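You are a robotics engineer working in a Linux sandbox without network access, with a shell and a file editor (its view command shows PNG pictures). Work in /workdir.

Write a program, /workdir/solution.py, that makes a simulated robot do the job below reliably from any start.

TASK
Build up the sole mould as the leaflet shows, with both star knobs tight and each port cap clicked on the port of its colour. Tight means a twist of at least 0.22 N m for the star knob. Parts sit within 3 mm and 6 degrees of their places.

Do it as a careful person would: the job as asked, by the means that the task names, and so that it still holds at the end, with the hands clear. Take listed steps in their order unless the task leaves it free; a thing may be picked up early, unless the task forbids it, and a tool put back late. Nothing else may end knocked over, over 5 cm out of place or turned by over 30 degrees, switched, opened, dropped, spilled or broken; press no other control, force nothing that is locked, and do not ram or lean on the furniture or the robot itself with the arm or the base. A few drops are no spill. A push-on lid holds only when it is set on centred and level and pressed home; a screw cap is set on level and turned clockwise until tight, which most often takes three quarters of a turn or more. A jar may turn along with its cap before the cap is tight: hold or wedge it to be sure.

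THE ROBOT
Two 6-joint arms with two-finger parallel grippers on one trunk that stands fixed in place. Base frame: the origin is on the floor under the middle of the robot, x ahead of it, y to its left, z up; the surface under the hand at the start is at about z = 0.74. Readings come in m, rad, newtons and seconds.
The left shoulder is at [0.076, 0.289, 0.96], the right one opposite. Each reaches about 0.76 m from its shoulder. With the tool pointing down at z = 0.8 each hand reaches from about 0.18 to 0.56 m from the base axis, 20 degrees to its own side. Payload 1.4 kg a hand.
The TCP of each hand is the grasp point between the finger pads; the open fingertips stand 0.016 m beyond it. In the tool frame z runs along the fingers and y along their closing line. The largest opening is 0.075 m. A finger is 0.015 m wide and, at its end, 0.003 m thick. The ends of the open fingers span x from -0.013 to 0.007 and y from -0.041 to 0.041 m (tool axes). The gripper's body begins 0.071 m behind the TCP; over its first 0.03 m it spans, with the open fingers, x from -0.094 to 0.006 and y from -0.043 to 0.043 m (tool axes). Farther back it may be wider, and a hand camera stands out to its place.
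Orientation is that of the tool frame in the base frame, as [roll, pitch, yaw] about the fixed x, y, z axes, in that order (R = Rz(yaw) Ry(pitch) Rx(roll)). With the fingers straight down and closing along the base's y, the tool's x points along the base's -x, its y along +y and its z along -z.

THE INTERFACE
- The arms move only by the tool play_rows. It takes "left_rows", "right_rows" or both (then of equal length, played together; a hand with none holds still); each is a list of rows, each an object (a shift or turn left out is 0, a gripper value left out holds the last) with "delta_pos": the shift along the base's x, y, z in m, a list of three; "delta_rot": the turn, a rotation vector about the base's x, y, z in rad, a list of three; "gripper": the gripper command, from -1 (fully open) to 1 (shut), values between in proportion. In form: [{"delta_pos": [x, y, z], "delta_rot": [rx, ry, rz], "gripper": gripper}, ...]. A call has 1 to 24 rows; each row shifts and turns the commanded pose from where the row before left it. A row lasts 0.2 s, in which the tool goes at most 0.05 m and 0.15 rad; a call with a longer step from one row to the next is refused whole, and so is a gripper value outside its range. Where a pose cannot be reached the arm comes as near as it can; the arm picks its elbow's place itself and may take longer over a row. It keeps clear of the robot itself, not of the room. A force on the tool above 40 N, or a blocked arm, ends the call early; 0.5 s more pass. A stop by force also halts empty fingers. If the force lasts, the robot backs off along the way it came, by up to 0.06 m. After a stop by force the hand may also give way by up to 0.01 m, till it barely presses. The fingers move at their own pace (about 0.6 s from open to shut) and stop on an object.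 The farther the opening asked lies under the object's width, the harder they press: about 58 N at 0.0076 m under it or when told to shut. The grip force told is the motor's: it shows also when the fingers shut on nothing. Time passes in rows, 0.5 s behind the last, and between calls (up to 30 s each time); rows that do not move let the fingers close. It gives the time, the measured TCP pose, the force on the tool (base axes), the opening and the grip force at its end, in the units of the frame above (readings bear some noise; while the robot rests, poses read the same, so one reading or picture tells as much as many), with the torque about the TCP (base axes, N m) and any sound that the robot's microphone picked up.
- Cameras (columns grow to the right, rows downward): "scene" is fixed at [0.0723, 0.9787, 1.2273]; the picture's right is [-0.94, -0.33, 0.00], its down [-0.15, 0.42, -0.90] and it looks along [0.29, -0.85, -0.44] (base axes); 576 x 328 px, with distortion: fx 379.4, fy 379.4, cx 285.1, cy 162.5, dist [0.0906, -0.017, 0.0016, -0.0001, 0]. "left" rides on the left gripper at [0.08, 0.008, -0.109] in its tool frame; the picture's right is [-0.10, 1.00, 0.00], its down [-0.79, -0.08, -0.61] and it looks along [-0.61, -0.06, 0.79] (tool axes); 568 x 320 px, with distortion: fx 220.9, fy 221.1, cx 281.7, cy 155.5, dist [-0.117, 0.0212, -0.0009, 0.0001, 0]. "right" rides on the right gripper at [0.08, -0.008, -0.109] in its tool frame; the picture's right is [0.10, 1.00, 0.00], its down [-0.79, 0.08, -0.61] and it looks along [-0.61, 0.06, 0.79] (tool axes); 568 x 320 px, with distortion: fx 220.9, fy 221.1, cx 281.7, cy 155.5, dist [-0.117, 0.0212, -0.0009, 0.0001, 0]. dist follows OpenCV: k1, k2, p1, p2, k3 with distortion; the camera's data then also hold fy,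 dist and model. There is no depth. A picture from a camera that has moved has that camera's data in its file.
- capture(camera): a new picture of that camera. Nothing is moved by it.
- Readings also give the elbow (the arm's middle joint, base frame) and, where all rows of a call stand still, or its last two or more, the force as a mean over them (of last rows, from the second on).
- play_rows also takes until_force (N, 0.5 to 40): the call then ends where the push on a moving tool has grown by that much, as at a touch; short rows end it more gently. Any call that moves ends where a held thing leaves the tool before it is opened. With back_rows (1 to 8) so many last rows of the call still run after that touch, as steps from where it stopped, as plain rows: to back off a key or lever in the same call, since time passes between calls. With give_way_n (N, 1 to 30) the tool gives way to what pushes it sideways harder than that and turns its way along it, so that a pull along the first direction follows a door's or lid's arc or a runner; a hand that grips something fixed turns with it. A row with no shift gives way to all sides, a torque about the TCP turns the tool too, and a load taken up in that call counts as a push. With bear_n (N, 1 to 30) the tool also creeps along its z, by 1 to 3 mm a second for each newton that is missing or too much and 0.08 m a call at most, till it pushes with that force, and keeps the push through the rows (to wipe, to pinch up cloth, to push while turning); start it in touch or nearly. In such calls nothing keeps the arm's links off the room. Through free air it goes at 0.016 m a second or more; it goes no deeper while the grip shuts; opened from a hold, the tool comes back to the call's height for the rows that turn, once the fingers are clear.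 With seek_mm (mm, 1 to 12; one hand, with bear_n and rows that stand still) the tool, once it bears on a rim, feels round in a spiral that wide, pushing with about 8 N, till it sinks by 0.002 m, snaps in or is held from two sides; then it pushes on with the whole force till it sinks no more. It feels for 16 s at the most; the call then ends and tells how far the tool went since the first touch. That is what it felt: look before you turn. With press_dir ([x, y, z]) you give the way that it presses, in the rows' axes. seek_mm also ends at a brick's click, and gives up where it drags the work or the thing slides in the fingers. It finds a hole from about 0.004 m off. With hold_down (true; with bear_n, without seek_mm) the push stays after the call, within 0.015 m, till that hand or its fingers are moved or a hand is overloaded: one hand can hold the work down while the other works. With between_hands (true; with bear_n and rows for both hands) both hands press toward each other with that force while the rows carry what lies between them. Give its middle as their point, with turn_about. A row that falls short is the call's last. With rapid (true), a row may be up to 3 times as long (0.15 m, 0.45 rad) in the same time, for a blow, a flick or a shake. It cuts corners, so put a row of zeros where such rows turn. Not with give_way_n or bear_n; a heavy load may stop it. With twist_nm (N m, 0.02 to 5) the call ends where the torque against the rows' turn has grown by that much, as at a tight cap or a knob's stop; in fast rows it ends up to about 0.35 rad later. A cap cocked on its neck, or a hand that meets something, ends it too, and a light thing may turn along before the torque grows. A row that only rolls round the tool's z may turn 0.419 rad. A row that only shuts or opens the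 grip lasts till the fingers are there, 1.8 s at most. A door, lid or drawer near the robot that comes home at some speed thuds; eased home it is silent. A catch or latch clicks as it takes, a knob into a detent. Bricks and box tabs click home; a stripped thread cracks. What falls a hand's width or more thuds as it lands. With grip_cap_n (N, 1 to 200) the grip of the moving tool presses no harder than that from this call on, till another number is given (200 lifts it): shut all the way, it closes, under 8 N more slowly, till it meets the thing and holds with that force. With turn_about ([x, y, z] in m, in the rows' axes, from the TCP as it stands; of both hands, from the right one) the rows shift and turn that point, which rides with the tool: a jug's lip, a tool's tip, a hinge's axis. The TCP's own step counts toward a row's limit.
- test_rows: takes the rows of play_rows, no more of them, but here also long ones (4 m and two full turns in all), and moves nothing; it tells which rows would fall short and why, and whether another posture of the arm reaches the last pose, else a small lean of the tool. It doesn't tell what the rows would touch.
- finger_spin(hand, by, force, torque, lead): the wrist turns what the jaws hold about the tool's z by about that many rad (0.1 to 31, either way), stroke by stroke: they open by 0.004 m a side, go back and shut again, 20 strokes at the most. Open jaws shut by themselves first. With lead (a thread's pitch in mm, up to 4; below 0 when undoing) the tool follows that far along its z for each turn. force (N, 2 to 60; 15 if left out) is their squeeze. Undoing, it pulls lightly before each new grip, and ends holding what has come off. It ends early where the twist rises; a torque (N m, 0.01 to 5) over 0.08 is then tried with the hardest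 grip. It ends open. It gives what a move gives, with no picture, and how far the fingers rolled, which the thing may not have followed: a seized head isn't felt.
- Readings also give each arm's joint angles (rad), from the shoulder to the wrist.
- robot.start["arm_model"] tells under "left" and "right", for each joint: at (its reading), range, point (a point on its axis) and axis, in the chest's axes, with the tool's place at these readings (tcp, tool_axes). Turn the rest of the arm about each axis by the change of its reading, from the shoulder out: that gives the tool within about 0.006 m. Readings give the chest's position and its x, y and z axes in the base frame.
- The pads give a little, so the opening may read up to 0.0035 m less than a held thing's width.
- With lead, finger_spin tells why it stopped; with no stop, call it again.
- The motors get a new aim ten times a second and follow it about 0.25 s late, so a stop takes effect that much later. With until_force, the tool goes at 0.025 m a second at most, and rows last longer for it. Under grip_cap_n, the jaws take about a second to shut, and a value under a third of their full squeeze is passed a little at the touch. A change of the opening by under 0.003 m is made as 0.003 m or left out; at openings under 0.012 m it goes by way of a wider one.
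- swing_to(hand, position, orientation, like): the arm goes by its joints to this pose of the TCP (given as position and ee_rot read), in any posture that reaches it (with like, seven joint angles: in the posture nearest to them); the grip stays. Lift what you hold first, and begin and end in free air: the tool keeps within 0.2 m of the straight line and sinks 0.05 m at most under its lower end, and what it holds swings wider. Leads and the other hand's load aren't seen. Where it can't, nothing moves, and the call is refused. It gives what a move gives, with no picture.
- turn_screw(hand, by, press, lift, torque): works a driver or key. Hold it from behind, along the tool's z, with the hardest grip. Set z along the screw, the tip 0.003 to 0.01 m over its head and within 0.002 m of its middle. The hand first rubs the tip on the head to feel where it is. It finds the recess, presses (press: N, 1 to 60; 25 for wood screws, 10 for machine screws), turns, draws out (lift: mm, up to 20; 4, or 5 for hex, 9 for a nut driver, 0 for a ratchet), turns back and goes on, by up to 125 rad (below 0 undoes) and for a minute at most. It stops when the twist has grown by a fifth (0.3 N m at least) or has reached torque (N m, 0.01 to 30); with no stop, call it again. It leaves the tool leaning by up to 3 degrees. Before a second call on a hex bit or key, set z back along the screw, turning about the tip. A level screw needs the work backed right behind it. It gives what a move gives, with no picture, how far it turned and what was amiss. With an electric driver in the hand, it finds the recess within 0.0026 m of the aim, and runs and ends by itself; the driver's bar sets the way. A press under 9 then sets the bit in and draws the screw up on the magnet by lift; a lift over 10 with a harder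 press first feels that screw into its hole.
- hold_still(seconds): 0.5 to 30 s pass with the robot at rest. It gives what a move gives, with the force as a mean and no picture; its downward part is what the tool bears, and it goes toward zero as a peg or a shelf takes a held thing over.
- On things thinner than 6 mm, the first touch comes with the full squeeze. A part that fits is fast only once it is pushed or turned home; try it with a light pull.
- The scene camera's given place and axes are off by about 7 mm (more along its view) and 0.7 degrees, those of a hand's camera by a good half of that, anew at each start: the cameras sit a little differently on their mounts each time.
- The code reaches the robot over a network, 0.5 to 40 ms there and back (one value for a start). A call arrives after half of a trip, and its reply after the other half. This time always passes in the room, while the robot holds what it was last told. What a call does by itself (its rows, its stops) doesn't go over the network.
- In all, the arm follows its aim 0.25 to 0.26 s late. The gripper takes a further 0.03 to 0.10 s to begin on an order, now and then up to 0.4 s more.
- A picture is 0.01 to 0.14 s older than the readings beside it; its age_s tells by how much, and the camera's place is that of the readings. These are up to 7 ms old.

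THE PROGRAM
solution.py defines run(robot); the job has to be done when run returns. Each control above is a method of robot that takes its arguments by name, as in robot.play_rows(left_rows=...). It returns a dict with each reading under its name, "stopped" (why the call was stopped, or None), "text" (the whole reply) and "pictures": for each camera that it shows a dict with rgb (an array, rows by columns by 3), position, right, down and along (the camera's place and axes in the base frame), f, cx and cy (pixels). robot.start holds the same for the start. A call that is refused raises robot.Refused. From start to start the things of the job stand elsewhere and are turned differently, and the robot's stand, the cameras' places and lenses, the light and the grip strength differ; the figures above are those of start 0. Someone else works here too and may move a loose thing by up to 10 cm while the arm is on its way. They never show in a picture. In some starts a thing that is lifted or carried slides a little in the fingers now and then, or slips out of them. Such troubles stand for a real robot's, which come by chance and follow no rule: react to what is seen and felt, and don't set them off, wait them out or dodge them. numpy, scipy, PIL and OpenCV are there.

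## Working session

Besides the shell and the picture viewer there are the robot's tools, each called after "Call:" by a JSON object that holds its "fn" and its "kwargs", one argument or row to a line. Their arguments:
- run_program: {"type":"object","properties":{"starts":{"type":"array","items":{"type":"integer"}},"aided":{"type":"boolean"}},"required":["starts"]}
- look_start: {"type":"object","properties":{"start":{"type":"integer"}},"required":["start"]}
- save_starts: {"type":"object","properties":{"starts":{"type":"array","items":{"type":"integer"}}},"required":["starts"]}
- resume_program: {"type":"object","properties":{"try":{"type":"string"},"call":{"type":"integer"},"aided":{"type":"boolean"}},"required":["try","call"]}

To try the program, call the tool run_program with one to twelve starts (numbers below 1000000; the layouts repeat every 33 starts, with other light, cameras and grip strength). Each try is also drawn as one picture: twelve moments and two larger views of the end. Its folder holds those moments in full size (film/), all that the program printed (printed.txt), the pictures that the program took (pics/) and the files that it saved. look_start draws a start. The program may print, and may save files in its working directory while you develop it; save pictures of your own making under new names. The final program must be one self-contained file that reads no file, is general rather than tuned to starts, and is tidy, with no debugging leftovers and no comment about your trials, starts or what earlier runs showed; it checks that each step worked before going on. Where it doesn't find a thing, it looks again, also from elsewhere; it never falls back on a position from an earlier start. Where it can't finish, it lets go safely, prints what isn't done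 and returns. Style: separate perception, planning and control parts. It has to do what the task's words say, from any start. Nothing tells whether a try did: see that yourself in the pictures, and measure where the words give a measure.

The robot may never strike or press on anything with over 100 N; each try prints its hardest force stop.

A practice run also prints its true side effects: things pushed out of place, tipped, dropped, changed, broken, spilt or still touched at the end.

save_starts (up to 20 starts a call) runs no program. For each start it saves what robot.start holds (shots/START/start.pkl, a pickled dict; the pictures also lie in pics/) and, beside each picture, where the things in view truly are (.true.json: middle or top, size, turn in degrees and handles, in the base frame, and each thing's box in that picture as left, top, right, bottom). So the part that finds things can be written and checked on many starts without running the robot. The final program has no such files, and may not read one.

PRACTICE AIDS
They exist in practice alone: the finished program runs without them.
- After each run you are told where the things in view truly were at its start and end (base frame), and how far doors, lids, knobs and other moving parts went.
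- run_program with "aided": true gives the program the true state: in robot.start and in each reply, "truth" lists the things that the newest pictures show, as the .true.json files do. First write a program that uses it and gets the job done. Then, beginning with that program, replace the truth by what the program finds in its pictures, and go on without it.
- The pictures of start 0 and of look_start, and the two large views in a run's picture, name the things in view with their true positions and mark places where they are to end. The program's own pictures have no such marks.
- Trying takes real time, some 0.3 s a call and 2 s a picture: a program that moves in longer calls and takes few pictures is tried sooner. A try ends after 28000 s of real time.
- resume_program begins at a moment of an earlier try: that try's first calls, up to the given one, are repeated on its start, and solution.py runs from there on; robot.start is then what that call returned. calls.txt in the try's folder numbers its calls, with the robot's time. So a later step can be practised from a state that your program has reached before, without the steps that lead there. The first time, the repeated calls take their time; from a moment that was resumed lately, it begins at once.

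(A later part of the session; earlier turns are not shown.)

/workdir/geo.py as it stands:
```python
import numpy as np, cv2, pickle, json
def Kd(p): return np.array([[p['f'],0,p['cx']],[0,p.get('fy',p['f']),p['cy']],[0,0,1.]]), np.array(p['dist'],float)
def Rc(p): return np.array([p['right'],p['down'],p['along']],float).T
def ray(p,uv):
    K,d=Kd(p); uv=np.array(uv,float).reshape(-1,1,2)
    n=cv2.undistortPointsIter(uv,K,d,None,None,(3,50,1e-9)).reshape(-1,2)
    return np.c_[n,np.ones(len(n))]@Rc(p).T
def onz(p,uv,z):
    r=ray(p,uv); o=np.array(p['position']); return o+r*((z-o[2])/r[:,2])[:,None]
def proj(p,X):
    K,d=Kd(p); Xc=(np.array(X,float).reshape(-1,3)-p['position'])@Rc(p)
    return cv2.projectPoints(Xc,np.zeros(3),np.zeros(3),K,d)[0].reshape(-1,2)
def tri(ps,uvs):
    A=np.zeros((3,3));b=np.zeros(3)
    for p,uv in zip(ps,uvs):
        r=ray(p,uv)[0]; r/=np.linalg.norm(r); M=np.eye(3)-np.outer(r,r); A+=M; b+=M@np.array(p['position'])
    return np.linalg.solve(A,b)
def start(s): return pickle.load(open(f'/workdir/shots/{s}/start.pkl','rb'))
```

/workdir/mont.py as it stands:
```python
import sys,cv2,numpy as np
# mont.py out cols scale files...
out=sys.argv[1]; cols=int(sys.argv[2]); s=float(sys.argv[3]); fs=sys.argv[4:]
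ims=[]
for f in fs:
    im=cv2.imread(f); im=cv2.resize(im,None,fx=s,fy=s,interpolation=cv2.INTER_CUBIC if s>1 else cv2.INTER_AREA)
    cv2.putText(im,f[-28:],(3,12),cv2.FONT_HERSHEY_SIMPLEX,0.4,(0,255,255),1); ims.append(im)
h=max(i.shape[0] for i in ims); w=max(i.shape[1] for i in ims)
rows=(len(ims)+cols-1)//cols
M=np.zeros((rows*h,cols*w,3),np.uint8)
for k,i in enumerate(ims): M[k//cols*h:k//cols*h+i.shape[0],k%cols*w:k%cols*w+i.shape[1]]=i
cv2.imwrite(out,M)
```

Call:
{"fn": "run_program", "kwargs": {
  "starts": [0],
  "aided": true
}}

```text
start 0: the program ran to its end; ended at 8 s after 18 calls; force stops 0; side effects: none; picture: runs/004_start0/film.png
truly, at the start (base frame, m): mould base middle [0.417, 0.159, 0.775], turned 19.0 degrees; outer side ring middle [0.284, 0.432, 0.76], turned -91.0 degrees; inner side ring middle [0.357, 0.485, 0.76], turned 86.0 degrees; core plate middle [0.474, 0.429, 0.774], turned -91.0 degrees; heel insert middle [0.256, -0.055, 0.754], turned -180.0 degrees; waist insert middle [0.312, -0.15, 0.754], turned -90.0 degrees; toe insert middle [0.314, -0.248, 0.754], turned -139.0 degrees; vent plug middle [0.351, -0.025, 0.755], turned 126.0 degrees; guide pin middle [0.515, -0.05, 0.777], turned -90.0 degrees; guide pin middle [0.515, -0.092, 0.777], turned -90.0 degrees; guide pin middle [0.515, -0.134, 0.777], turned -90.0 degrees; guide pin middle [0.515, -0.176, 0.777], turned -90.0 degrees; sprue bush middle [0.515, -0.235, 0.765], turned -90.0 degrees; clamp collar middle [0.385, -0.098, 0.752], turned -90.0 degrees; clamp collar middle [0.567, -0.186, 0.744], turned -56.0 degrees; star knob middle [0.435, -0.024, 0.76], turned 116.0 degrees
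truly, at the end (base frame, m): mould base middle [0.417, 0.159, 0.775], turned 19.0 degrees; outer side ring middle [0.284, 0.432, 0.76], turned -91.0 degrees; inner side ring middle [0.357, 0.485, 0.76], turned 86.0 degrees; core plate middle [0.474, 0.429, 0.774], turned -91.0 degrees; heel insert middle [0.256, -0.055, 0.754], turned -180.0 degrees; waist insert middle [0.312, -0.15, 0.754], turned -90.0 degrees; toe insert middle [0.314, -0.248, 0.754], turned -139.0 degrees; vent plug middle [0.351, -0.025, 0.755], turned 126.0 degrees; guide pin middle [0.515, -0.05, 0.777], turned -90.0 degrees; guide pin middle [0.515, -0.092, 0.777], turned -90.0 degrees; guide pin middle [0.515, -0.134, 0.777], turned -90.0 degrees; guide pin middle [0.515, -0.176, 0.777], turned -90.0 degrees; sprue bush middle [0.515, -0.235, 0.765], turned -90.0 degrees; clamp collar middle [0.385, -0.098, 0.752], turned -90.0 degrees; clamp collar middle [0.567, -0.186, 0.744], turned -56.0 degrees; star knob middle [0.435, -0.024, 0.76], turned 116.0 degrees
56, -0.055, 0.754], 'size': [0.047, 0.046, 0.012], 'yaw': -180.0, 'tilt': 0, 'foot_top_z': [0.748, 0.76]}, {'name': 'waist insert', 'centre': [0.312, -0.15, 0.754], 'size': [0.049, 0.057, 0.012], 'yaw': -90.0, 'tilt': 0, 'foot_top_z': [0.748, 0.76]}, {'name': 'toe insert', 'centre': [0.314, -0.248, 0.754], 'size': [0.053, 0.058, 0.012], 'yaw': -139.0, 'tilt': 0, 'foot_top_z': [0.748, 0.76]}, {'name': 'vent plug', 'centre': [0.351, -0.025, 0.755], 'size': [0.014, 0.014, 0.014], 'yaw': 126.0, 'tilt': 0, 'foot_top_z': [0.748, 0.761]}, {'name': 'guide pin', 'centre': [0.515, -0.05, 0.777], 'size': [0.01, 0.01, 0.058], 'yaw': -90.0, 'tilt': 0, 'foot_top_z': [0.748, 0.806]}, {'name': 'guide pin', 'centre': [0.515, -0.092, 0.777], 'size':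 [0.01, 0.01, 0.058], 'yaw': -90.0, 'tilt': 0, 'foot_top_z': [0.748, 0.806]}, {'name': 'guide pin', 'centre': [0.515, -0.134, 0.777], 'size': [0.01, 0.01, 0.058], 'yaw': -90.0, 'tilt': 0, 'foot_top_z': [0.748, 0.806]}, {'name': 'guide pin', 'centre': [0.515, -0.176, 0.777], 'size': [0.01, 0.01, 0.058], 'yaw': -90.0, 'tilt': 0, 'foot_top_z': [0.748, 0.806]}, {'name': 'sprue bush', 'centre': [0.515, -0.235, 0.765], 'size': [0.024, 0.024, 0.022], 'yaw': -90.0, 'tilt': 0, 'foot_top_z': [0.754, 0.776]}, {'name': 'clamp collar', 'centre': [0.385, -0.098, 0.752], 'size': [0.024, 0.024, 0.008], 'yaw': -90.0, 'tilt': 0, 'foot_top_z': [0.748, 0.756]}, {'name': 'clamp collar', 'centre': [0.567, -0.186, 0.744], 'size': [0.024, 0.024, 0.008], 'yaw': -56.0, 'tilt': 0, 'foot_top_z': [0.74, 0.748]}, {'name': 'star knob', 'centre': [0.435, -0.024, 0.76], 'size': [0.034, 0.034, 0.025], 'yaw': 116.0, 'tilt': 0, 'foot_top_z': [0.748, 0.773]}]
No module named 'geo'
import numpy as np, 
clock: 1.1
left_position: [0.6207, 0.1309, 0.9939]
left_ee_rot: [-3.138, 0.792, -3.136]
left_wrist_force: [-9.1, 3.5, -3.3]
left_moment: [-0.06, -0.04, 0.07]
left_grip_width: 0.0751
left_grip_force: 0.2
left_joint angles: [0.342, 0.768, 0.0, 0.862, 0.749, 1.812, 0.248]
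left_elbow: [0.2511, 0.232, 1.15]
right_position: [0.3338, -0.2104, 0.964]
right_ee_rot: [3.136, -0.004, 3.14]
right_wrist_force: [-1.0, -1.3, -0.5]
right_moment: [0.03, -0.03, -0.01]
right_grip_width: 0.0751
right_grip_force: 0.1
right_joint angles: [0.272, 0.223, 0.0, 1.641, 1.279, 1.566, 0.274]
right_elbow: [0.1359, -0.279, 1.2169]
chest position: [0.0002, 0.0001, 0.9601]
chest axes: [[1.0, 0.0, 0.0], [0.0, 1.0, 0.0], [0.0, 0.0, 1.0]]
taken dict_keys(['stopped', 'text', 'taken', 'truth', 'pictures'])
```

```bash
cd /workdir; ls -R runs/004_start0 | head -70; head -c 1500 runs/004_start0/printed.txt; cat runs/004_start0/calls.txt; python3 mont.py v/m1.png 3 1 runs/004_start0/pics/*left.png
```

```text
runs/004_start0:
calls.txt
film
film.png
pics
printed.txt
solution.py

runs/004_start0/film:
00_0s.png
01_0s.png
02_0s.png
03_6s.png
04_6s.png
05_6s.png
06_6s.png
07_6s.png
08_6s.png
09_8s.png
10_8s.png
11_8s.png

runs/004_start0/pics:
000_left.json
000_left.png
000_right.json
000_right.png
000_scene.json
000_scene.png
002_left.json
002_left.png
004_left.json
004_left.png
006_left.json
006_left.png
008_left.json
008_left.png
010_left.json
010_left.png
013_left.json
013_left.png
015_left.json
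015_left.png
017_left.json
017_left.png
019_left.json
019_left.png
/workdir/runs/004_start0 ['.link', 'solution.py', 'printed.txt', 'pics']
['Refused', 'start']
dict_keys(['stopped', 'text', 'clock', 'left_position', 'left_ee_rot', 'left_wrist_force', 'left_moment', 'left_grip_width', 'left_grip_force', 'left_joint angles', 'left_elbow', 'right_position', 'right_ee_rot', 'right_wrist_force', 'right_moment', 'right_grip_width', 'right_grip_force', 'right_joint angles', 'right_elbow', 'chest position', 'chest axes', 'truth', 'pictures', 'arm_model'])
[{'name': 'mould base', 'centre': [0.417, 0.159, 0.775], 'size': [0.27, 0.15, 0.07], 'yaw': 19.0, 'tilt': 0, 'foot_top_z': [0.74, 0.81]}, {'name': 'outer side ring', 'centre': [0.284, 0.432, 0.76], 'size': [0.19, 0.055, 0.024], 'yaw': -91.0, 'tilt': 0, 'foot_top_z': [0.748, 0.772]}, {'name': 'inner side ring', 'centre': [0.357, 0.485, 0.76], 'size': [0.19, 0.055, 0.024], 'yaw': 86.0, 'tilt': 0, 'foot_top_z': [0.748, 0.772]}, {'name': 'core plate', 'centre': [0.474, 0.429, 0.774], 'size': [0.254, 0.11, 0.043], 'yaw': -91.0, 'tilt': 0, 'foot_top_z': [0.753, 0.796]}, {'name': 'heel insert', 'centre': [0.256, -0.055, 0.754], 'size': [0.047, 0.046, 0.012], 'yaw': -180.0, 'tilt': 0, 'foot_top_z': [0.748, 0.76]}, {'name': 'waist insert', 'centre': [0.312, -0.15, 0.754], 'size': [0.049, 0.057, 0.012], 'yaw': -90.0, 'tilt': 0, 'foot_top_z': [0.748, 0.76]}, {'name': 'toe insert', 'centre': [0.314, -0.248, 0.754], 'size': [0.053, 0.058, 0.012], 'yaw': -139.0, 'tilt': 0, 'foot_top_z': [0.748, 0.76]}, {'name':1 1.1 s swing_to
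2 1.1 s capture
3 2.0 s swing_to
4 2.0 s capture
5 2.9 s swing_to
6 2.9 s capture
7 3.9 s swing_to
8 3.9 s capture
9 4.8 s swing_to
10 4.8 s capture
11 5.7 s swing_to
12 5.7 s capture
13 6.7 s swing_to
14 6.7 s capture
15 7.6 s swing_to
16 7.6 s capture
17 8.5 s swing_to
18 8.5 s capture
```

View /workdir/v/m1.png

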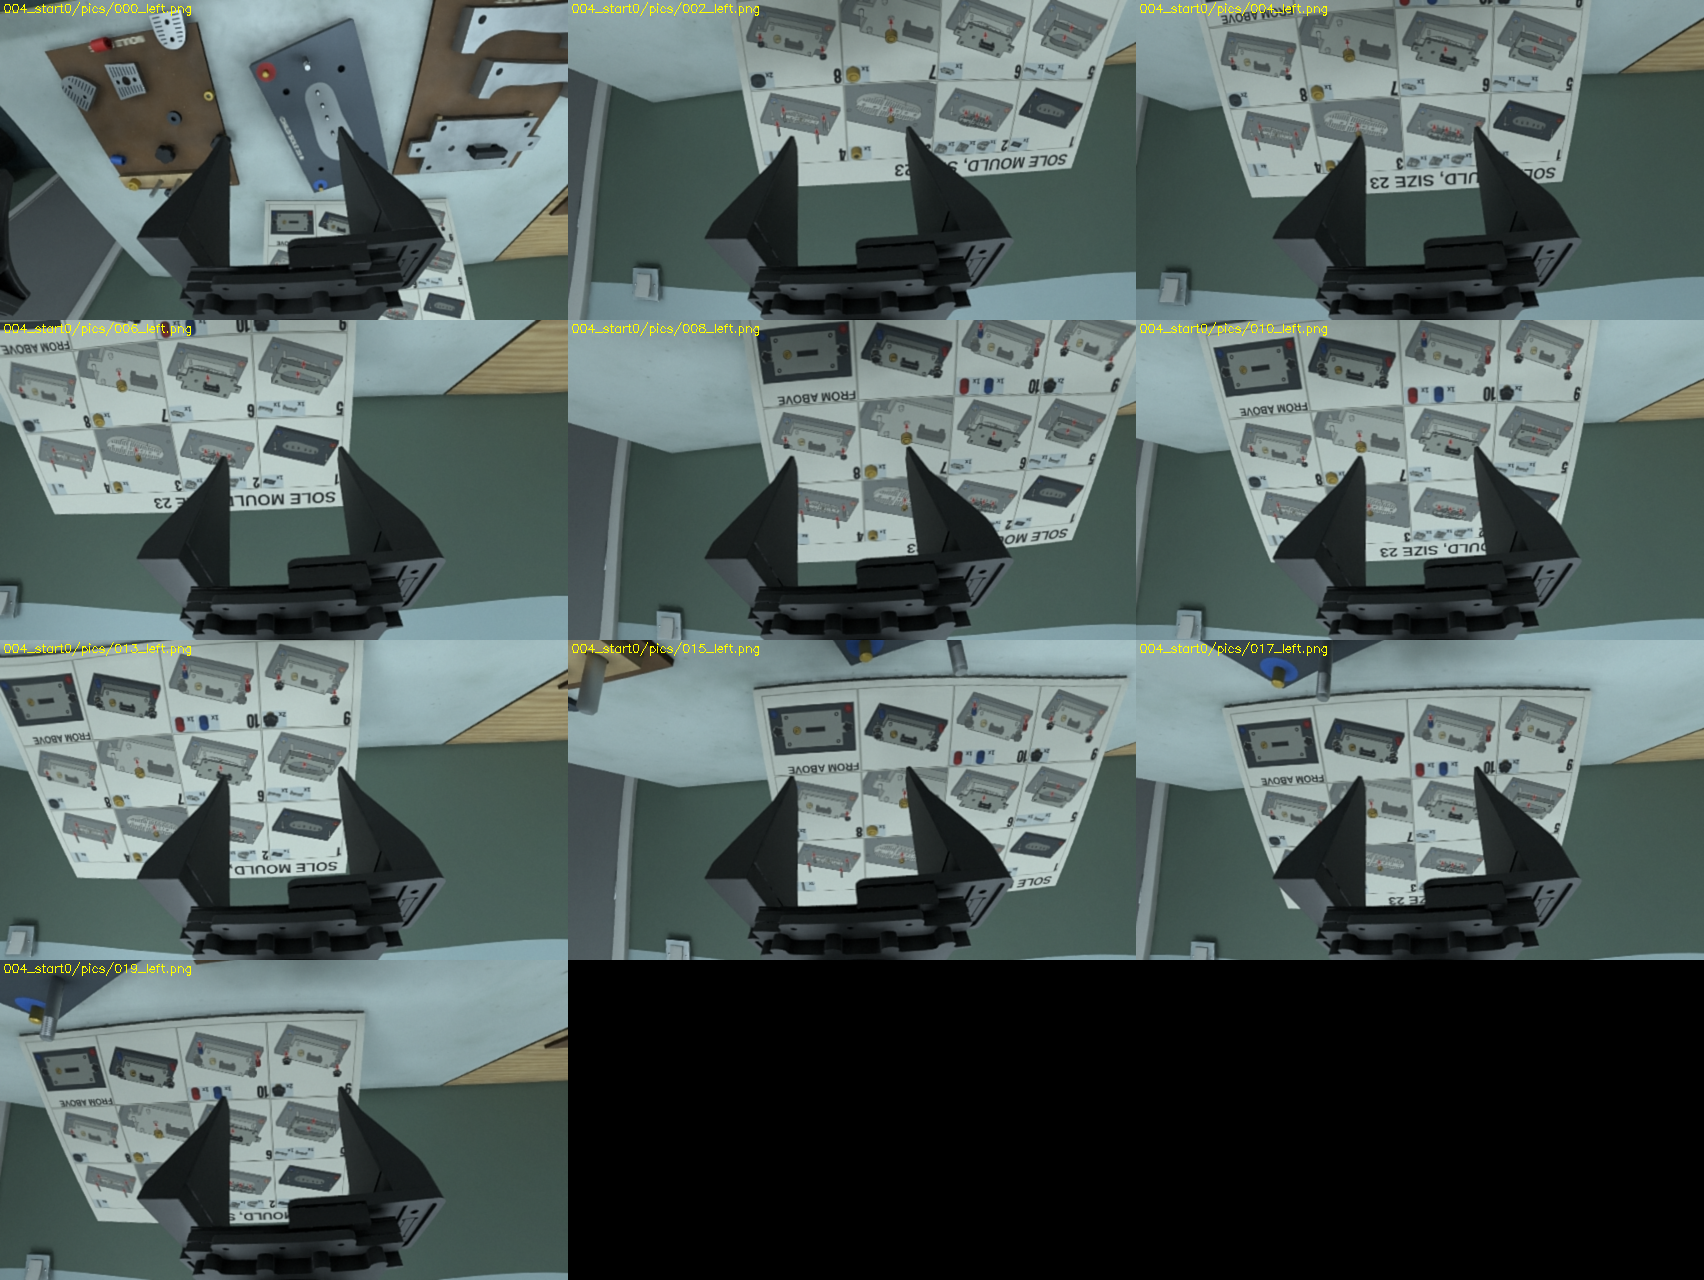

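```bash
cd /workdir; python3 - <<'E'
from geo import *
L=lambda k: json.load(open(f'runs/004_start0/pics/{k:03d}_left.json'))
# top-left (as read) = SOLE corner ; top-right
print(tri([L(2),L(4),L(6)],[(1071-568,167),(1562-1136,181),(341,506-320)]))
print(tri([L(2),L(4),L(6)],[(770-568,187),(1252-1136,197),(54,514-320)]))
print(tri([L(15),L(17),L(19)],[(755-568,689-640),(1224-1136,708-640),(21,1037-960)]))
print(tri([L(15),L(17),L(19)],[(1126-568,678-640),(1589-1136,689-640),(364,1013-960)]))
E
```

```text
[0.77210361 0.42051422 1.0168046 ]
[0.74439808 0.02384926 1.00876321]
[0.61788666 0.02588647 0.74336177]
[0.63627378 0.44177452 0.7551141 ]
```

```bash
cd /workdir; cat > solution.py <<'E'
import numpy as np, os, pickle
from scipy.spatial.transform import Rotation as Rot
DOWN=np.diag([-1.,1,-1])
def R(pitch=0,yaw=0):
    return (Rot.from_euler('z',yaw,degrees=True)*Rot.from_euler('y',-pitch,degrees=True)*Rot.from_matrix(DOWN))
def run(robot):
    TL=np.array([.772,.43,1.013]);TR=np.array([.748,.024,1.011]);BR=np.array([.612,.026,.743]);BL=np.array([.636,.44,.745])
    for row,v in enumerate((0.26,0.55,0.84)):
        for col in (range(4) if row%2==0 else range(3,-1,-1)):
            u=0.14+0.24*col
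            c=(TL*(1-u)+TR*u)*(1-v)+(BL*(1-u)+BR*u)*v
            r=R(45,-4)
            # panel at tool (0.03,0,0.05)
            p=c-r.apply([0.03,0,0.05])
            try:
                x=robot.swing_to(hand='left',position=p.tolist(),orientation=r.as_euler('xyz').tolist())
                print(row,col,p,x['left_position'],x['stopped'])
                x=robot.capture(camera='left')
            except robot.Refused as e: print('refused',e)
E
```

```text
(no output)
```

Call:
{"fn": "run_program", "kwargs": {
  "starts": [33]
}}

```text
start 33: the program ran to its end; ended at 8 s after 20 calls; force stops 0; side effects: none; picture: runs/005_start33/film.png
truly, at the start (base frame, m): mould base middle [0.417, 0.159, 0.775], turned 19.0 degrees; outer side ring middle [0.284, 0.432, 0.76], turned -91.0 degrees; inner side ring middle [0.357, 0.485, 0.76], turned 86.0 degrees; core plate middle [0.474, 0.429, 0.774], turned -91.0 degrees; heel insert middle [0.256, -0.055, 0.754], turned -180.0 degrees; waist insert middle [0.312, -0.15, 0.754], turned -90.0 degrees; toe insert middle [0.314, -0.248, 0.754], turned -139.0 degrees; vent plug middle [0.351, -0.025, 0.755], turned 126.0 degrees; guide pin middle [0.515, -0.05, 0.777], turned -90.0 degrees; guide pin middle [0.515, -0.092, 0.777], turned -90.0 degrees; guide pin middle [0.515, -0.134, 0.777], turned -90.0 degrees; guide pin middle [0.515, -0.176, 0.777], turned -90.0 degrees; sprue bush middle [0.515, -0.235, 0.765], turned -90.0 degrees; clamp collar middle [0.385, -0.098, 0.752], turned -90.0 degrees; clamp collar middle [0.567, -0.186, 0.744], turned -56.0 degrees; star knob middle [0.435, -0.024, 0.76], turned 116.0 degrees
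truly, at the end (base frame, m): mould base middle [0.417, 0.159, 0.775], turned 19.0 degrees; outer side ring middle [0.284, 0.432, 0.76], turned -91.0 degrees; inner side ring middle [0.357, 0.485, 0.76], turned 86.0 degrees; core plate middle [0.474, 0.429, 0.774], turned -91.0 degrees; heel insert middle [0.256, -0.055, 0.754], turned -180.0 degrees; waist insert middle [0.312, -0.15, 0.754], turned -90.0 degrees; toe insert middle [0.314, -0.248, 0.754], turned -139.0 degrees; vent plug middle [0.351, -0.025, 0.755], turned 126.0 degrees; guide pin middle [0.515, -0.05, 0.777], turned -90.0 degrees; guide pin middle [0.515, -0.092, 0.777], turned -90.0 degrees; guide pin middle [0.515, -0.134, 0.777], turned -90.0 degrees; guide pin middle [0.515, -0.176, 0.777], turned -90.0 degrees; sprue bush middle [0.515, -0.235, 0.765], turned -90.0 degrees; clamp collar middle [0.385, -0.098, 0.752], turned -90.0 degrees; clamp collar middle [0.567, -0.186, 0.744], turned -56.0 degrees; star knob middle [0.435, -0.024, 0.76], turned 116.0 degrees
refused it found no way there; nothing moved
refused it found no way there; nothing moved
refused it found no way there; nothing moved
refused it found no way there; nothing moved
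1 3 [0.66245231 0.08354251 0.92044854] [0.664, 0.0837, 0.9207] None
1 2 [0.66821231 0.18203851 0.92092854] [0.671, 0.1853, 0.9248] None
1 1 [0.67397231 0.28053451 0.92140854] [0.6736, 0.286, 0.9164] None
1 0 [0.67973231 0.37903051 0.92188854] [0.6795, 0.3855, 0.9268] None
2 0 [0.64029231 0.38160571 0.84416854] [0.6417, 0.3806, 0.8435] None
2 1 [0.63453231 0.28255291 0.84368854] [0.6343, 0.2778, 0.8404] None
2 2 [0.62877231 0.18350011 0.84320854] [0.6291, 0.1783, 0.8466] None
2 3 [0.62301231 0.08444731 0.84272854] [0.6214, 0.0799, 0.8445] None
```

```bash
cd /workdir; ls runs/005_start33/pics; python3 - <<'E'
import cv2,glob,numpy as np
fs=sorted(glob.glob('runs/005_start33/pics/*left.png'))[1:]
ims=[cv2.resize(cv2.rotate(cv2.imread(f),cv2.ROTATE_180)[120:,130:430],None,fx=3,fy=3,interpolation=cv2.INTER_CUBIC) for f in fs]
cv2.imwrite('v/a.png',np.vstack([np.hstack([ims[3],ims[2]]),np.hstack([ims[1],ims[0]])]))
cv2.imwrite('v/b.png',np.vstack([np.hstack(ims[4:6]),np.hstack(ims[6:8])]))
E
```

```text
000_left.json
000_left.png
000_right.json
000_right.png
000_scene.json
000_scene.png
006_left.json
006_left.png
008_left.json
008_left.png
010_left.json
010_left.png
012_left.json
012_left.png
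015_left.json
015_left.png
017_left.json
017_left.png
019_left.json
019_left.png
021_left.json
021_left.png
```

View /workdir/v/a.png

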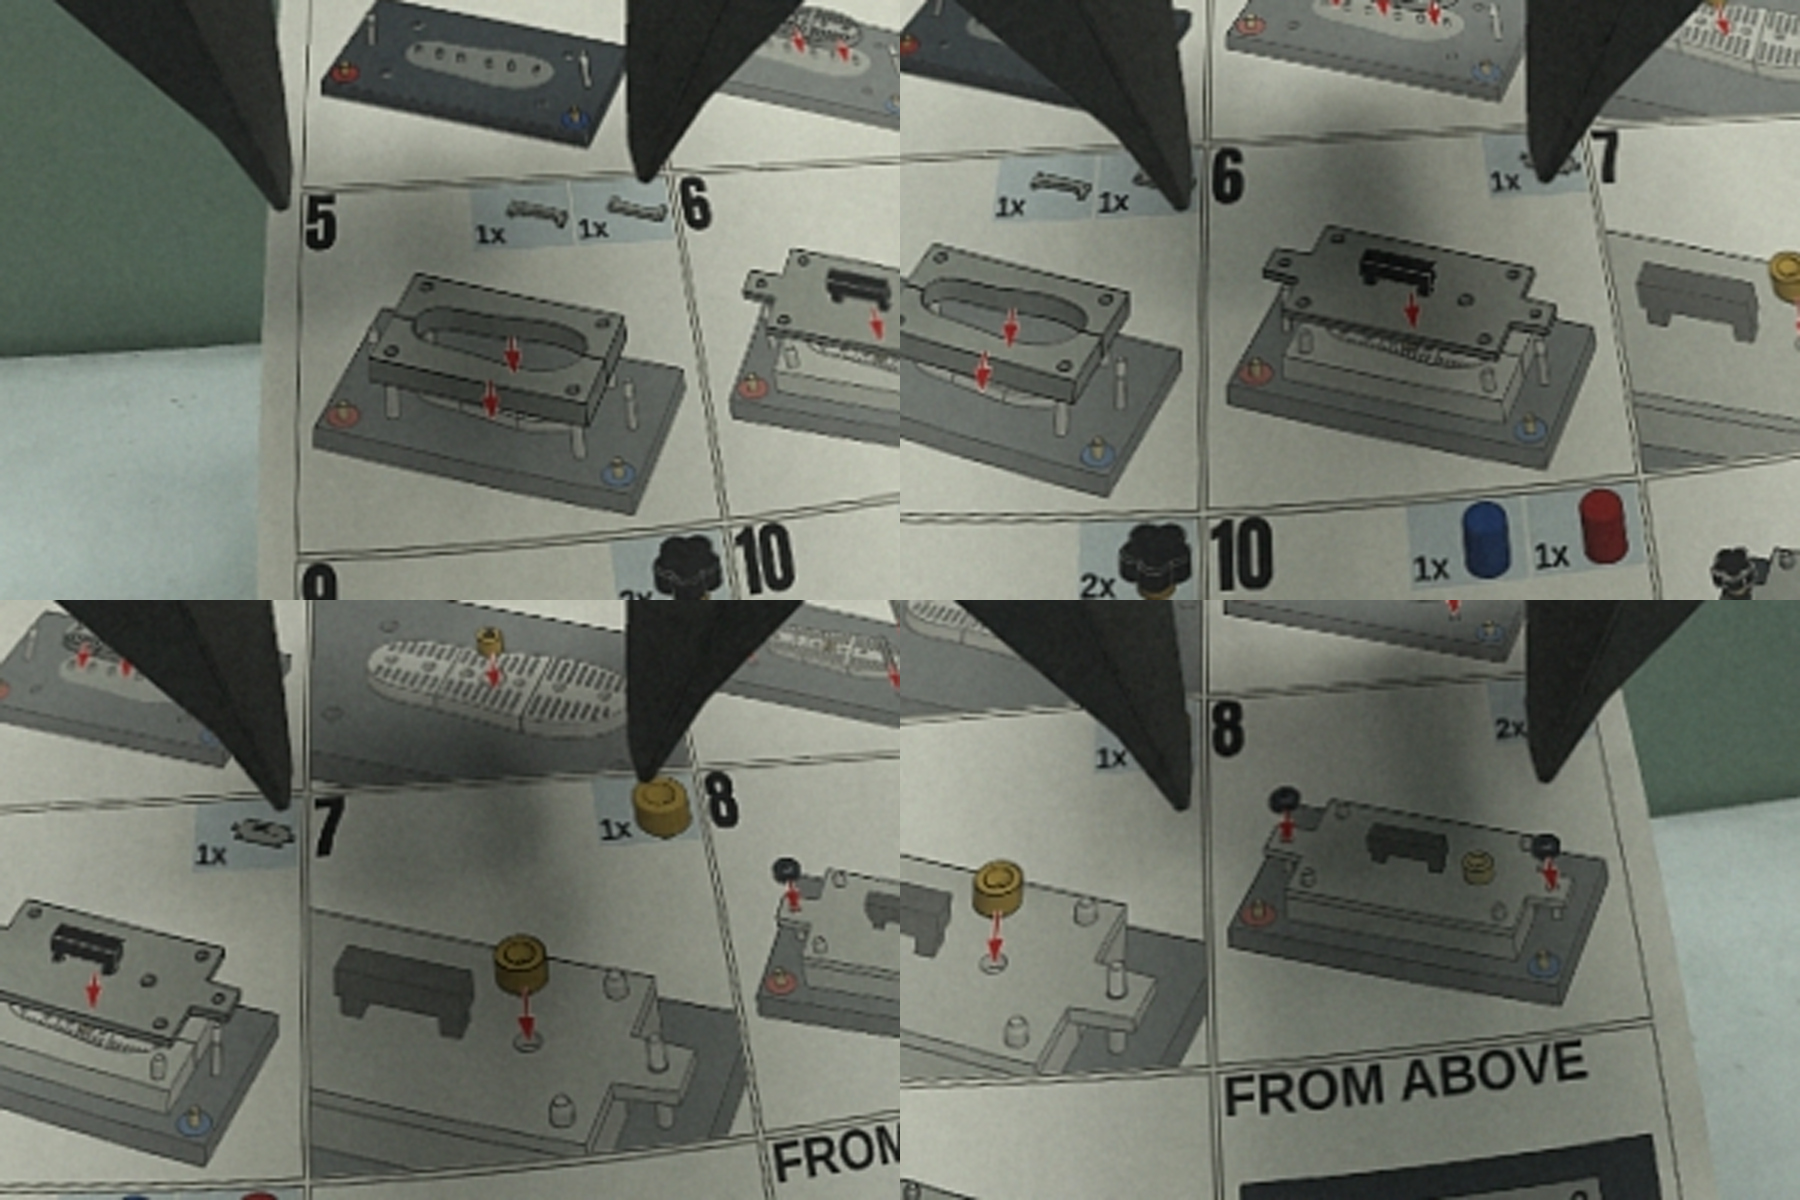

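View /workdir/v/b.png

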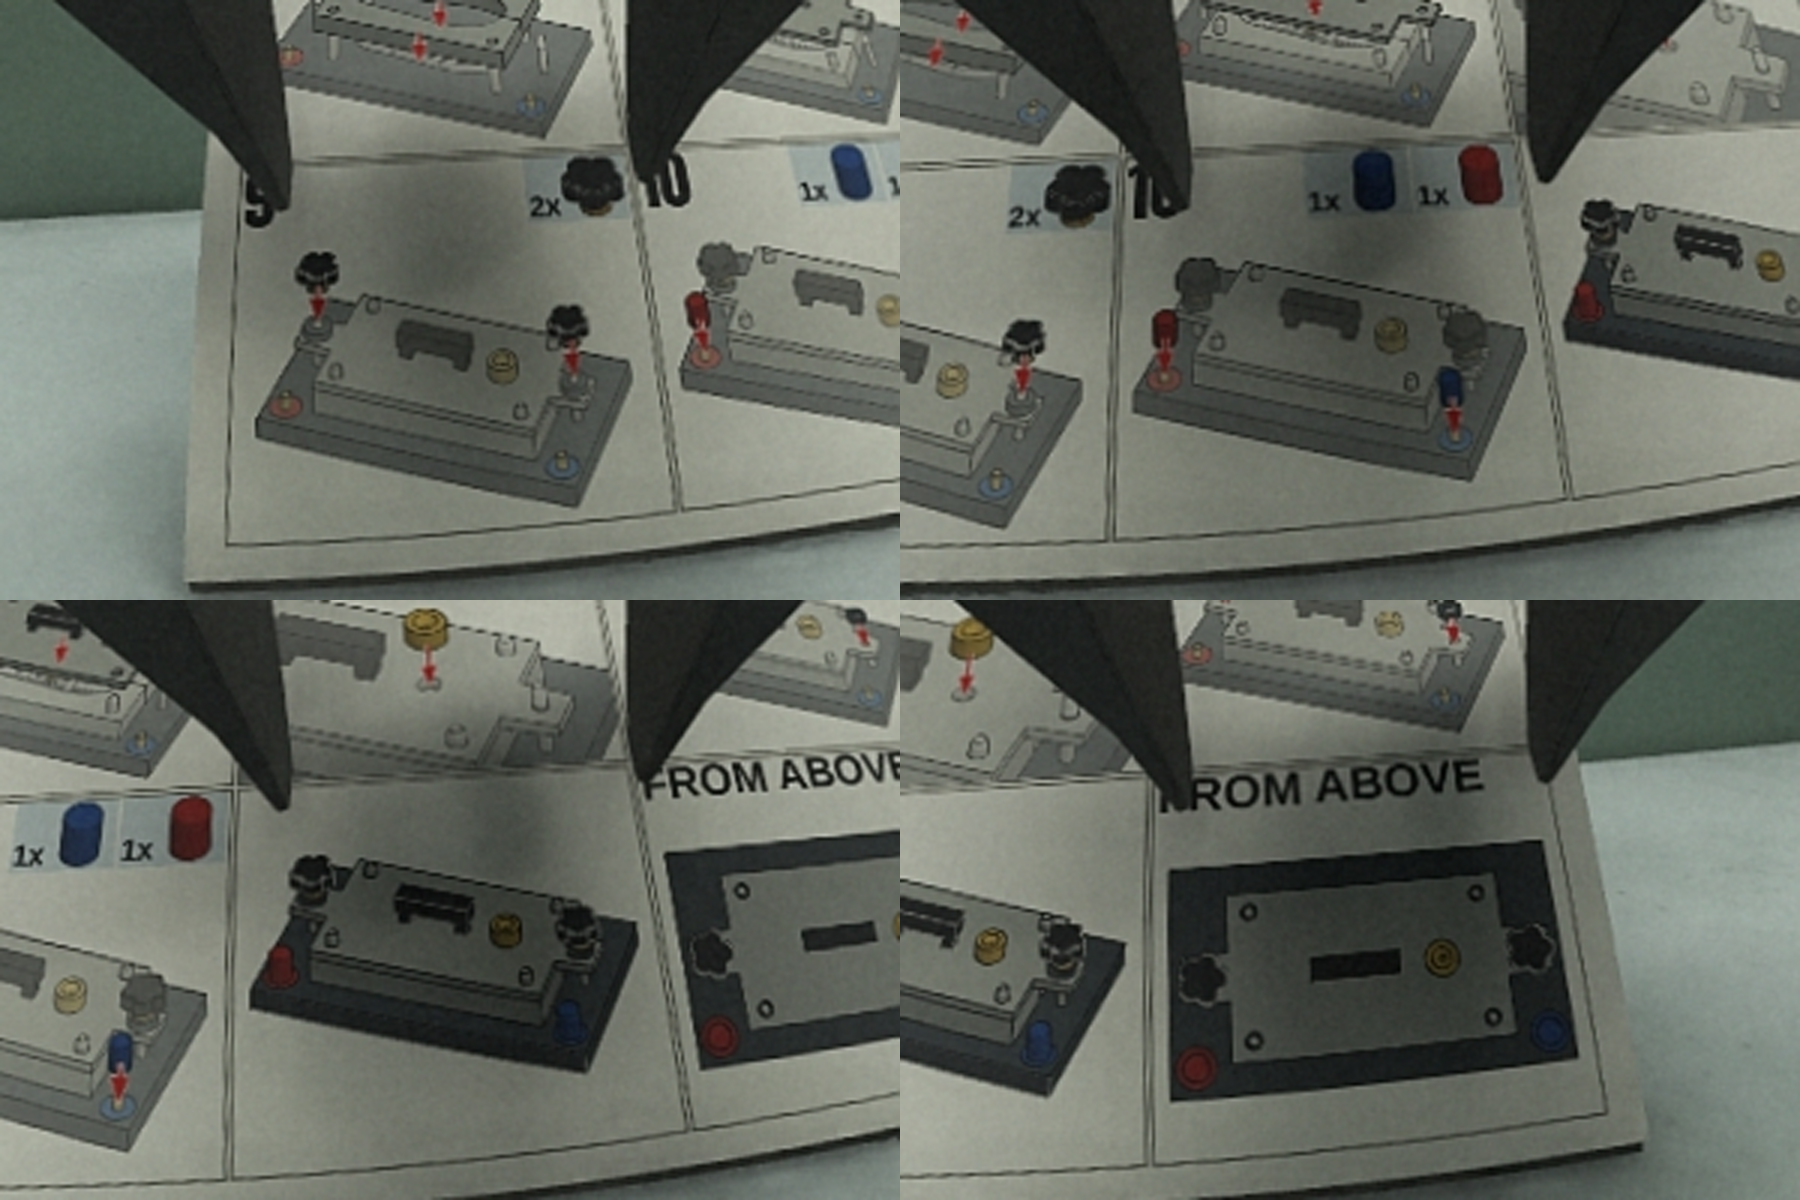

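```bash
cd /workdir; cat > solution.py <<'E'
import numpy as np, os, pickle, time
from scipy.spatial.transform import Rotation as Rot
DOWN=np.diag([-1.,1,-1])
def R(pitch=0,yaw=0):
    return (Rot.from_euler('z',yaw,degrees=True)*Rot.from_euler('y',-pitch,degrees=True)*Rot.from_matrix(DOWN))
np.set_printoptions(precision=1,suppress=True,linewidth=200)
def run(robot):
    t0=time.time()
    cmd=np.array([.40,.16,.88])
    r=robot.swing_to(hand='left',position=cmd.tolist(),orientation=R().as_euler('xyz').tolist())
    def show(tag,r):
        e=(Rot.from_euler('xyz',r['left_ee_rot'])*R().inv()).as_rotvec(degrees=True)
        print(tag,r['clock'],(np.array(r['left_position'])-cmd)*1000,e,np.array(r['left_wrist_force']),np.array(r['left_moment'])*10,r['left_grip_width'],list(r['pictures']),r['stopped'],round(time.time()-t0,1))
    show('swing',r)
    r=robot.hold_still(seconds=1); show('hold',r)
    r=robot.play_rows(left_rows=[{}]); show('zero',r); print(r['text'])
    r=robot.play_rows(left_rows=[{}]*3); show('zero',r)
    for ax in range(3):
        for s in (1,1,1,1,1,1,-1,-1,-1,-1,-1,-1,-1,-1,-1,-1,1,1,1,1):
            d=np.zeros(3); d[ax]=s*0.001; cmd=cmd+d
            r=robot.play_rows(left_rows=[{'delta_pos':d.tolist()}]); show(f'{ax}{s:+d}',r)
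    for ax in range(3):
        for s in (1,-1,-1,1):
            d=np.zeros(3); d[ax]=s*0.02; cmd=cmd+d
            r=robot.play_rows(left_rows=[{'delta_pos':d.tolist()}]); show(f'{ax}{s*20:+d}',r)
    print(robot.test_rows(left_rows=[{'delta_pos':[.3,0,0]}]))
E
```

```text
(no output)
```

Call:
{"fn": "run_program", "kwargs": {
  "starts": [0]
}}

```text
start 0: the program ran to its end; ended at 55 s after 77 calls; force stops 0; side effects: none; picture: runs/006_start0/film.png
truly, at the start (base frame, m): mould base middle [0.417, 0.159, 0.775], turned 19.0 degrees; outer side ring middle [0.284, 0.432, 0.76], turned -91.0 degrees; inner side ring middle [0.357, 0.485, 0.76], turned 86.0 degrees; core plate middle [0.474, 0.429, 0.774], turned -91.0 degrees; heel insert middle [0.256, -0.055, 0.754], turned -180.0 degrees; waist insert middle [0.312, -0.15, 0.754], turned -90.0 degrees; toe insert middle [0.314, -0.248, 0.754], turned -139.0 degrees; vent plug middle [0.351, -0.025, 0.755], turned 126.0 degrees; guide pin middle [0.515, -0.05, 0.777], turned -90.0 degrees; guide pin middle [0.515, -0.092, 0.777], turned -90.0 degrees; guide pin middle [0.515, -0.134, 0.777], turned -90.0 degrees; guide pin middle [0.515, -0.176, 0.777], turned -90.0 degrees; sprue bush middle [0.515, -0.235, 0.765], turned -90.0 degrees; clamp collar middle [0.385, -0.098, 0.752], turned -90.0 degrees; clamp collar middle [0.567, -0.186, 0.744], turned -56.0 degrees; star knob middle [0.435, -0.024, 0.76], turned 116.0 degrees
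truly, at the end (base frame, m): mould base middle [0.417, 0.159, 0.775], turned 19.0 degrees; outer side ring middle [0.284, 0.432, 0.76], turned -91.0 degrees; inner side ring middle [0.357, 0.485, 0.76], turned 86.0 degrees; core plate middle [0.474, 0.429, 0.774], turned -91.0 degrees; heel insert middle [0.256, -0.055, 0.754], turned -180.0 degrees; waist insert middle [0.312, -0.15, 0.754], turned -90.0 degrees; toe insert middle [0.314, -0.248, 0.754], turned -139.0 degrees; vent plug middle [0.351, -0.025, 0.755], turned 126.0 degrees; guide pin middle [0.515, -0.134, 0.777], turned -90.0 degrees; guide pin middle [0.515, -0.176, 0.777], turned -90.0 degrees; sprue bush middle [0.515, -0.235, 0.765], turned -90.0 degrees; clamp collar middle [0.385, -0.098, 0.752], turned -90.0 degrees; clamp collar middle [0.567, -0.186, 0.744], turned -56.0 degrees; star knob middle [0.435, -0.024, 0.76], turned 116.0 degrees; star knob middle [0.448, -0.135, 0.76], turned -90.0 degrees; red port cap middle [0.256, -0.167, 0.757], turned -90.0 degrees
2  0.2] 0.0751 [] None 21.4
2-1 40.5 [ 0.4 -0.4  1.2] [0.1 0.  0.1] [-0.3 -0.1 -0.1] [-0.2  0.5 -0.1] 0.0751 [] None 21.9
2-1 41.2 [ 0.3 -0.7  1.1] [ 0.1 -0.1  0. ] [ 0.4 -0.1  0.5] [-0.1  0.3  0.2] 0.0751 [] None 22.2
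2-1 41.9 [ 0.7 -0.9  1.9] [ 0.1 -0.2  0. ] [-0.4 -0.4  0.4] [0.2 0.5 0.2] 0.0751 [] None 22.5
2-1 42.6 [ 1.1 -0.2  1.9] [-0.  -0.3  0.1] [-0.1 -0.7  0.5] [0.2 0.3 0.1] 0.0751 [] None 22.9
2-1 43.4 [ 1.3 -0.5  1.9] [-0.  -0.2  0.1] [ 2.  -0.9  0.3] [0.3 0.2 0.3] 0.0751 [] None 23.2
2-1 44.1 [ 0.6 -0.4  1.2] [ 0.1 -0.2 -0. ] [ 0.5 -0.9  0.4] [ 0.1 -0.1  0. ] 0.0751 [] None 23.5
2+1 44.8 [ 0.  -0.3  0.3] [0.1 0.  0. ] [-1.2  0.7 -0.1] [ 0.1 -0.1  0.1] 0.0751 [] None 23.8
2+1 45.5 [ 0.5 -0.2  0.2] [0.1 0.  0.1] [-1.3  0.4 -0.2] [ 0.3 -0.1  0.3] 0.0751 [] None 24.2
2+1 46.2 [ 0.5 -0.2 -0.8] [0.1 0.  0.1] [-1.   0.6  0.6] [ 0.  -0.3  0. ] 0.0751 [] None 24.6
2+1 46.9 [-0.4  0.  -1. ] [0.2 0.1 0. ] [-0.2  0.3 -0.5] [-0.3 -0.6 -0.1] 0.0751 [] None 25.0
0+20 47.6 [ 0.1 -1.   1.2] [ 0.1 -0.2  0.1] [-7.3  1.3  0. ] [ 0.2 -0.2  0.4] 0.0751 [] None 25.3
0-20 48.3 [ 0.9 -0.3 -1.8] [0.2 0.3 0. ] [ 5.4 -1.5  0.8] [0.1 0.1 0. ] 0.0751 [] None 25.7
0-20 49.0 [ 0.   0.6 -1.5] [0.2 0.2 0. ] [ 3.7 -1.5  1. ] [ 0.   0.4 -0.1] 0.0751 [] None 26.0
0+20 49.8 [-0.9  0.   0.5] [ 0.1 -0.1  0. ] [-6.4  2.3 -0.8] [-0.2  0.   0.2] 0.0751 [] None 26.3
1+20 50.5 [ 0.8 -0.5 -2.8] [0.3 0.3 0.1] [ 5.6 -2.6  0.1] [0.2 0.4 0. ] 0.0751 [] None 26.7
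1-20 51.2 [ 1.1 -0.3  1.5] [ 0.  -0.3  0. ] [-5.1  2.3  0.4] [ 0.1 -0.1 -0.6] 0.0751 [] None 27.0
1-20 51.9 [0.1 0.  0.8] [ 0.  -0.2 -0.1] [ 1.5 -0.8  0.1] [ 0.1  0.1 -0.4] 0.0751 [] None 27.5
1+20 52.6 [-0.2 -0.2 -2.8] [0.3 0.5 0.1] [-2.3  0.7 -2.6] [ 0.  -0.2  0.2] 0.0751 [] None 27.8
2+20 53.3 [ 0.5  0.3 -2.8] [0.3 0.4 0.1] [-3.   0.1 -1.4] [ 0.1 -0.5  0.4] 0.0751 [] None 28.2
2-20 54.0 [ 2.3 -1.5  2.7] [-0.  -0.3 -0. ] [-3.4  1.   0.8] [ 0.3  0.1 -0.4] 0.0751 [] None 28.5
2-20 54.7 [ 1.4 -1.3  1.2] [ 0.1 -0.1  0. ] [ 0.6 -0.7  1.2] [0.2 0.1 0.1] 0.0751 [] None 28.8
2+20 55.5 [-1.  -0.2 -3.1] [0.3 0.5 0. ] [-0.1 -0.2 -2.2] [ 0.5 -0.3 -0.1] 0.0751 [] None 29.2
{'stopped': None, 'text': 'left hand would fall short: row 1 (row 1: joint 4 at its end (1 is at the shoulder); short by 0.195 m and 0.0 rad; no clear posture reaches the last pose from here)', 'left hand would fall short': 'row 1 (row 1: joint 4 at its end (1 is at the shoulder); short by 0.195 m and 0.0 rad; no clear posture reaches the last pose from here)', 'pictures': {}}
```

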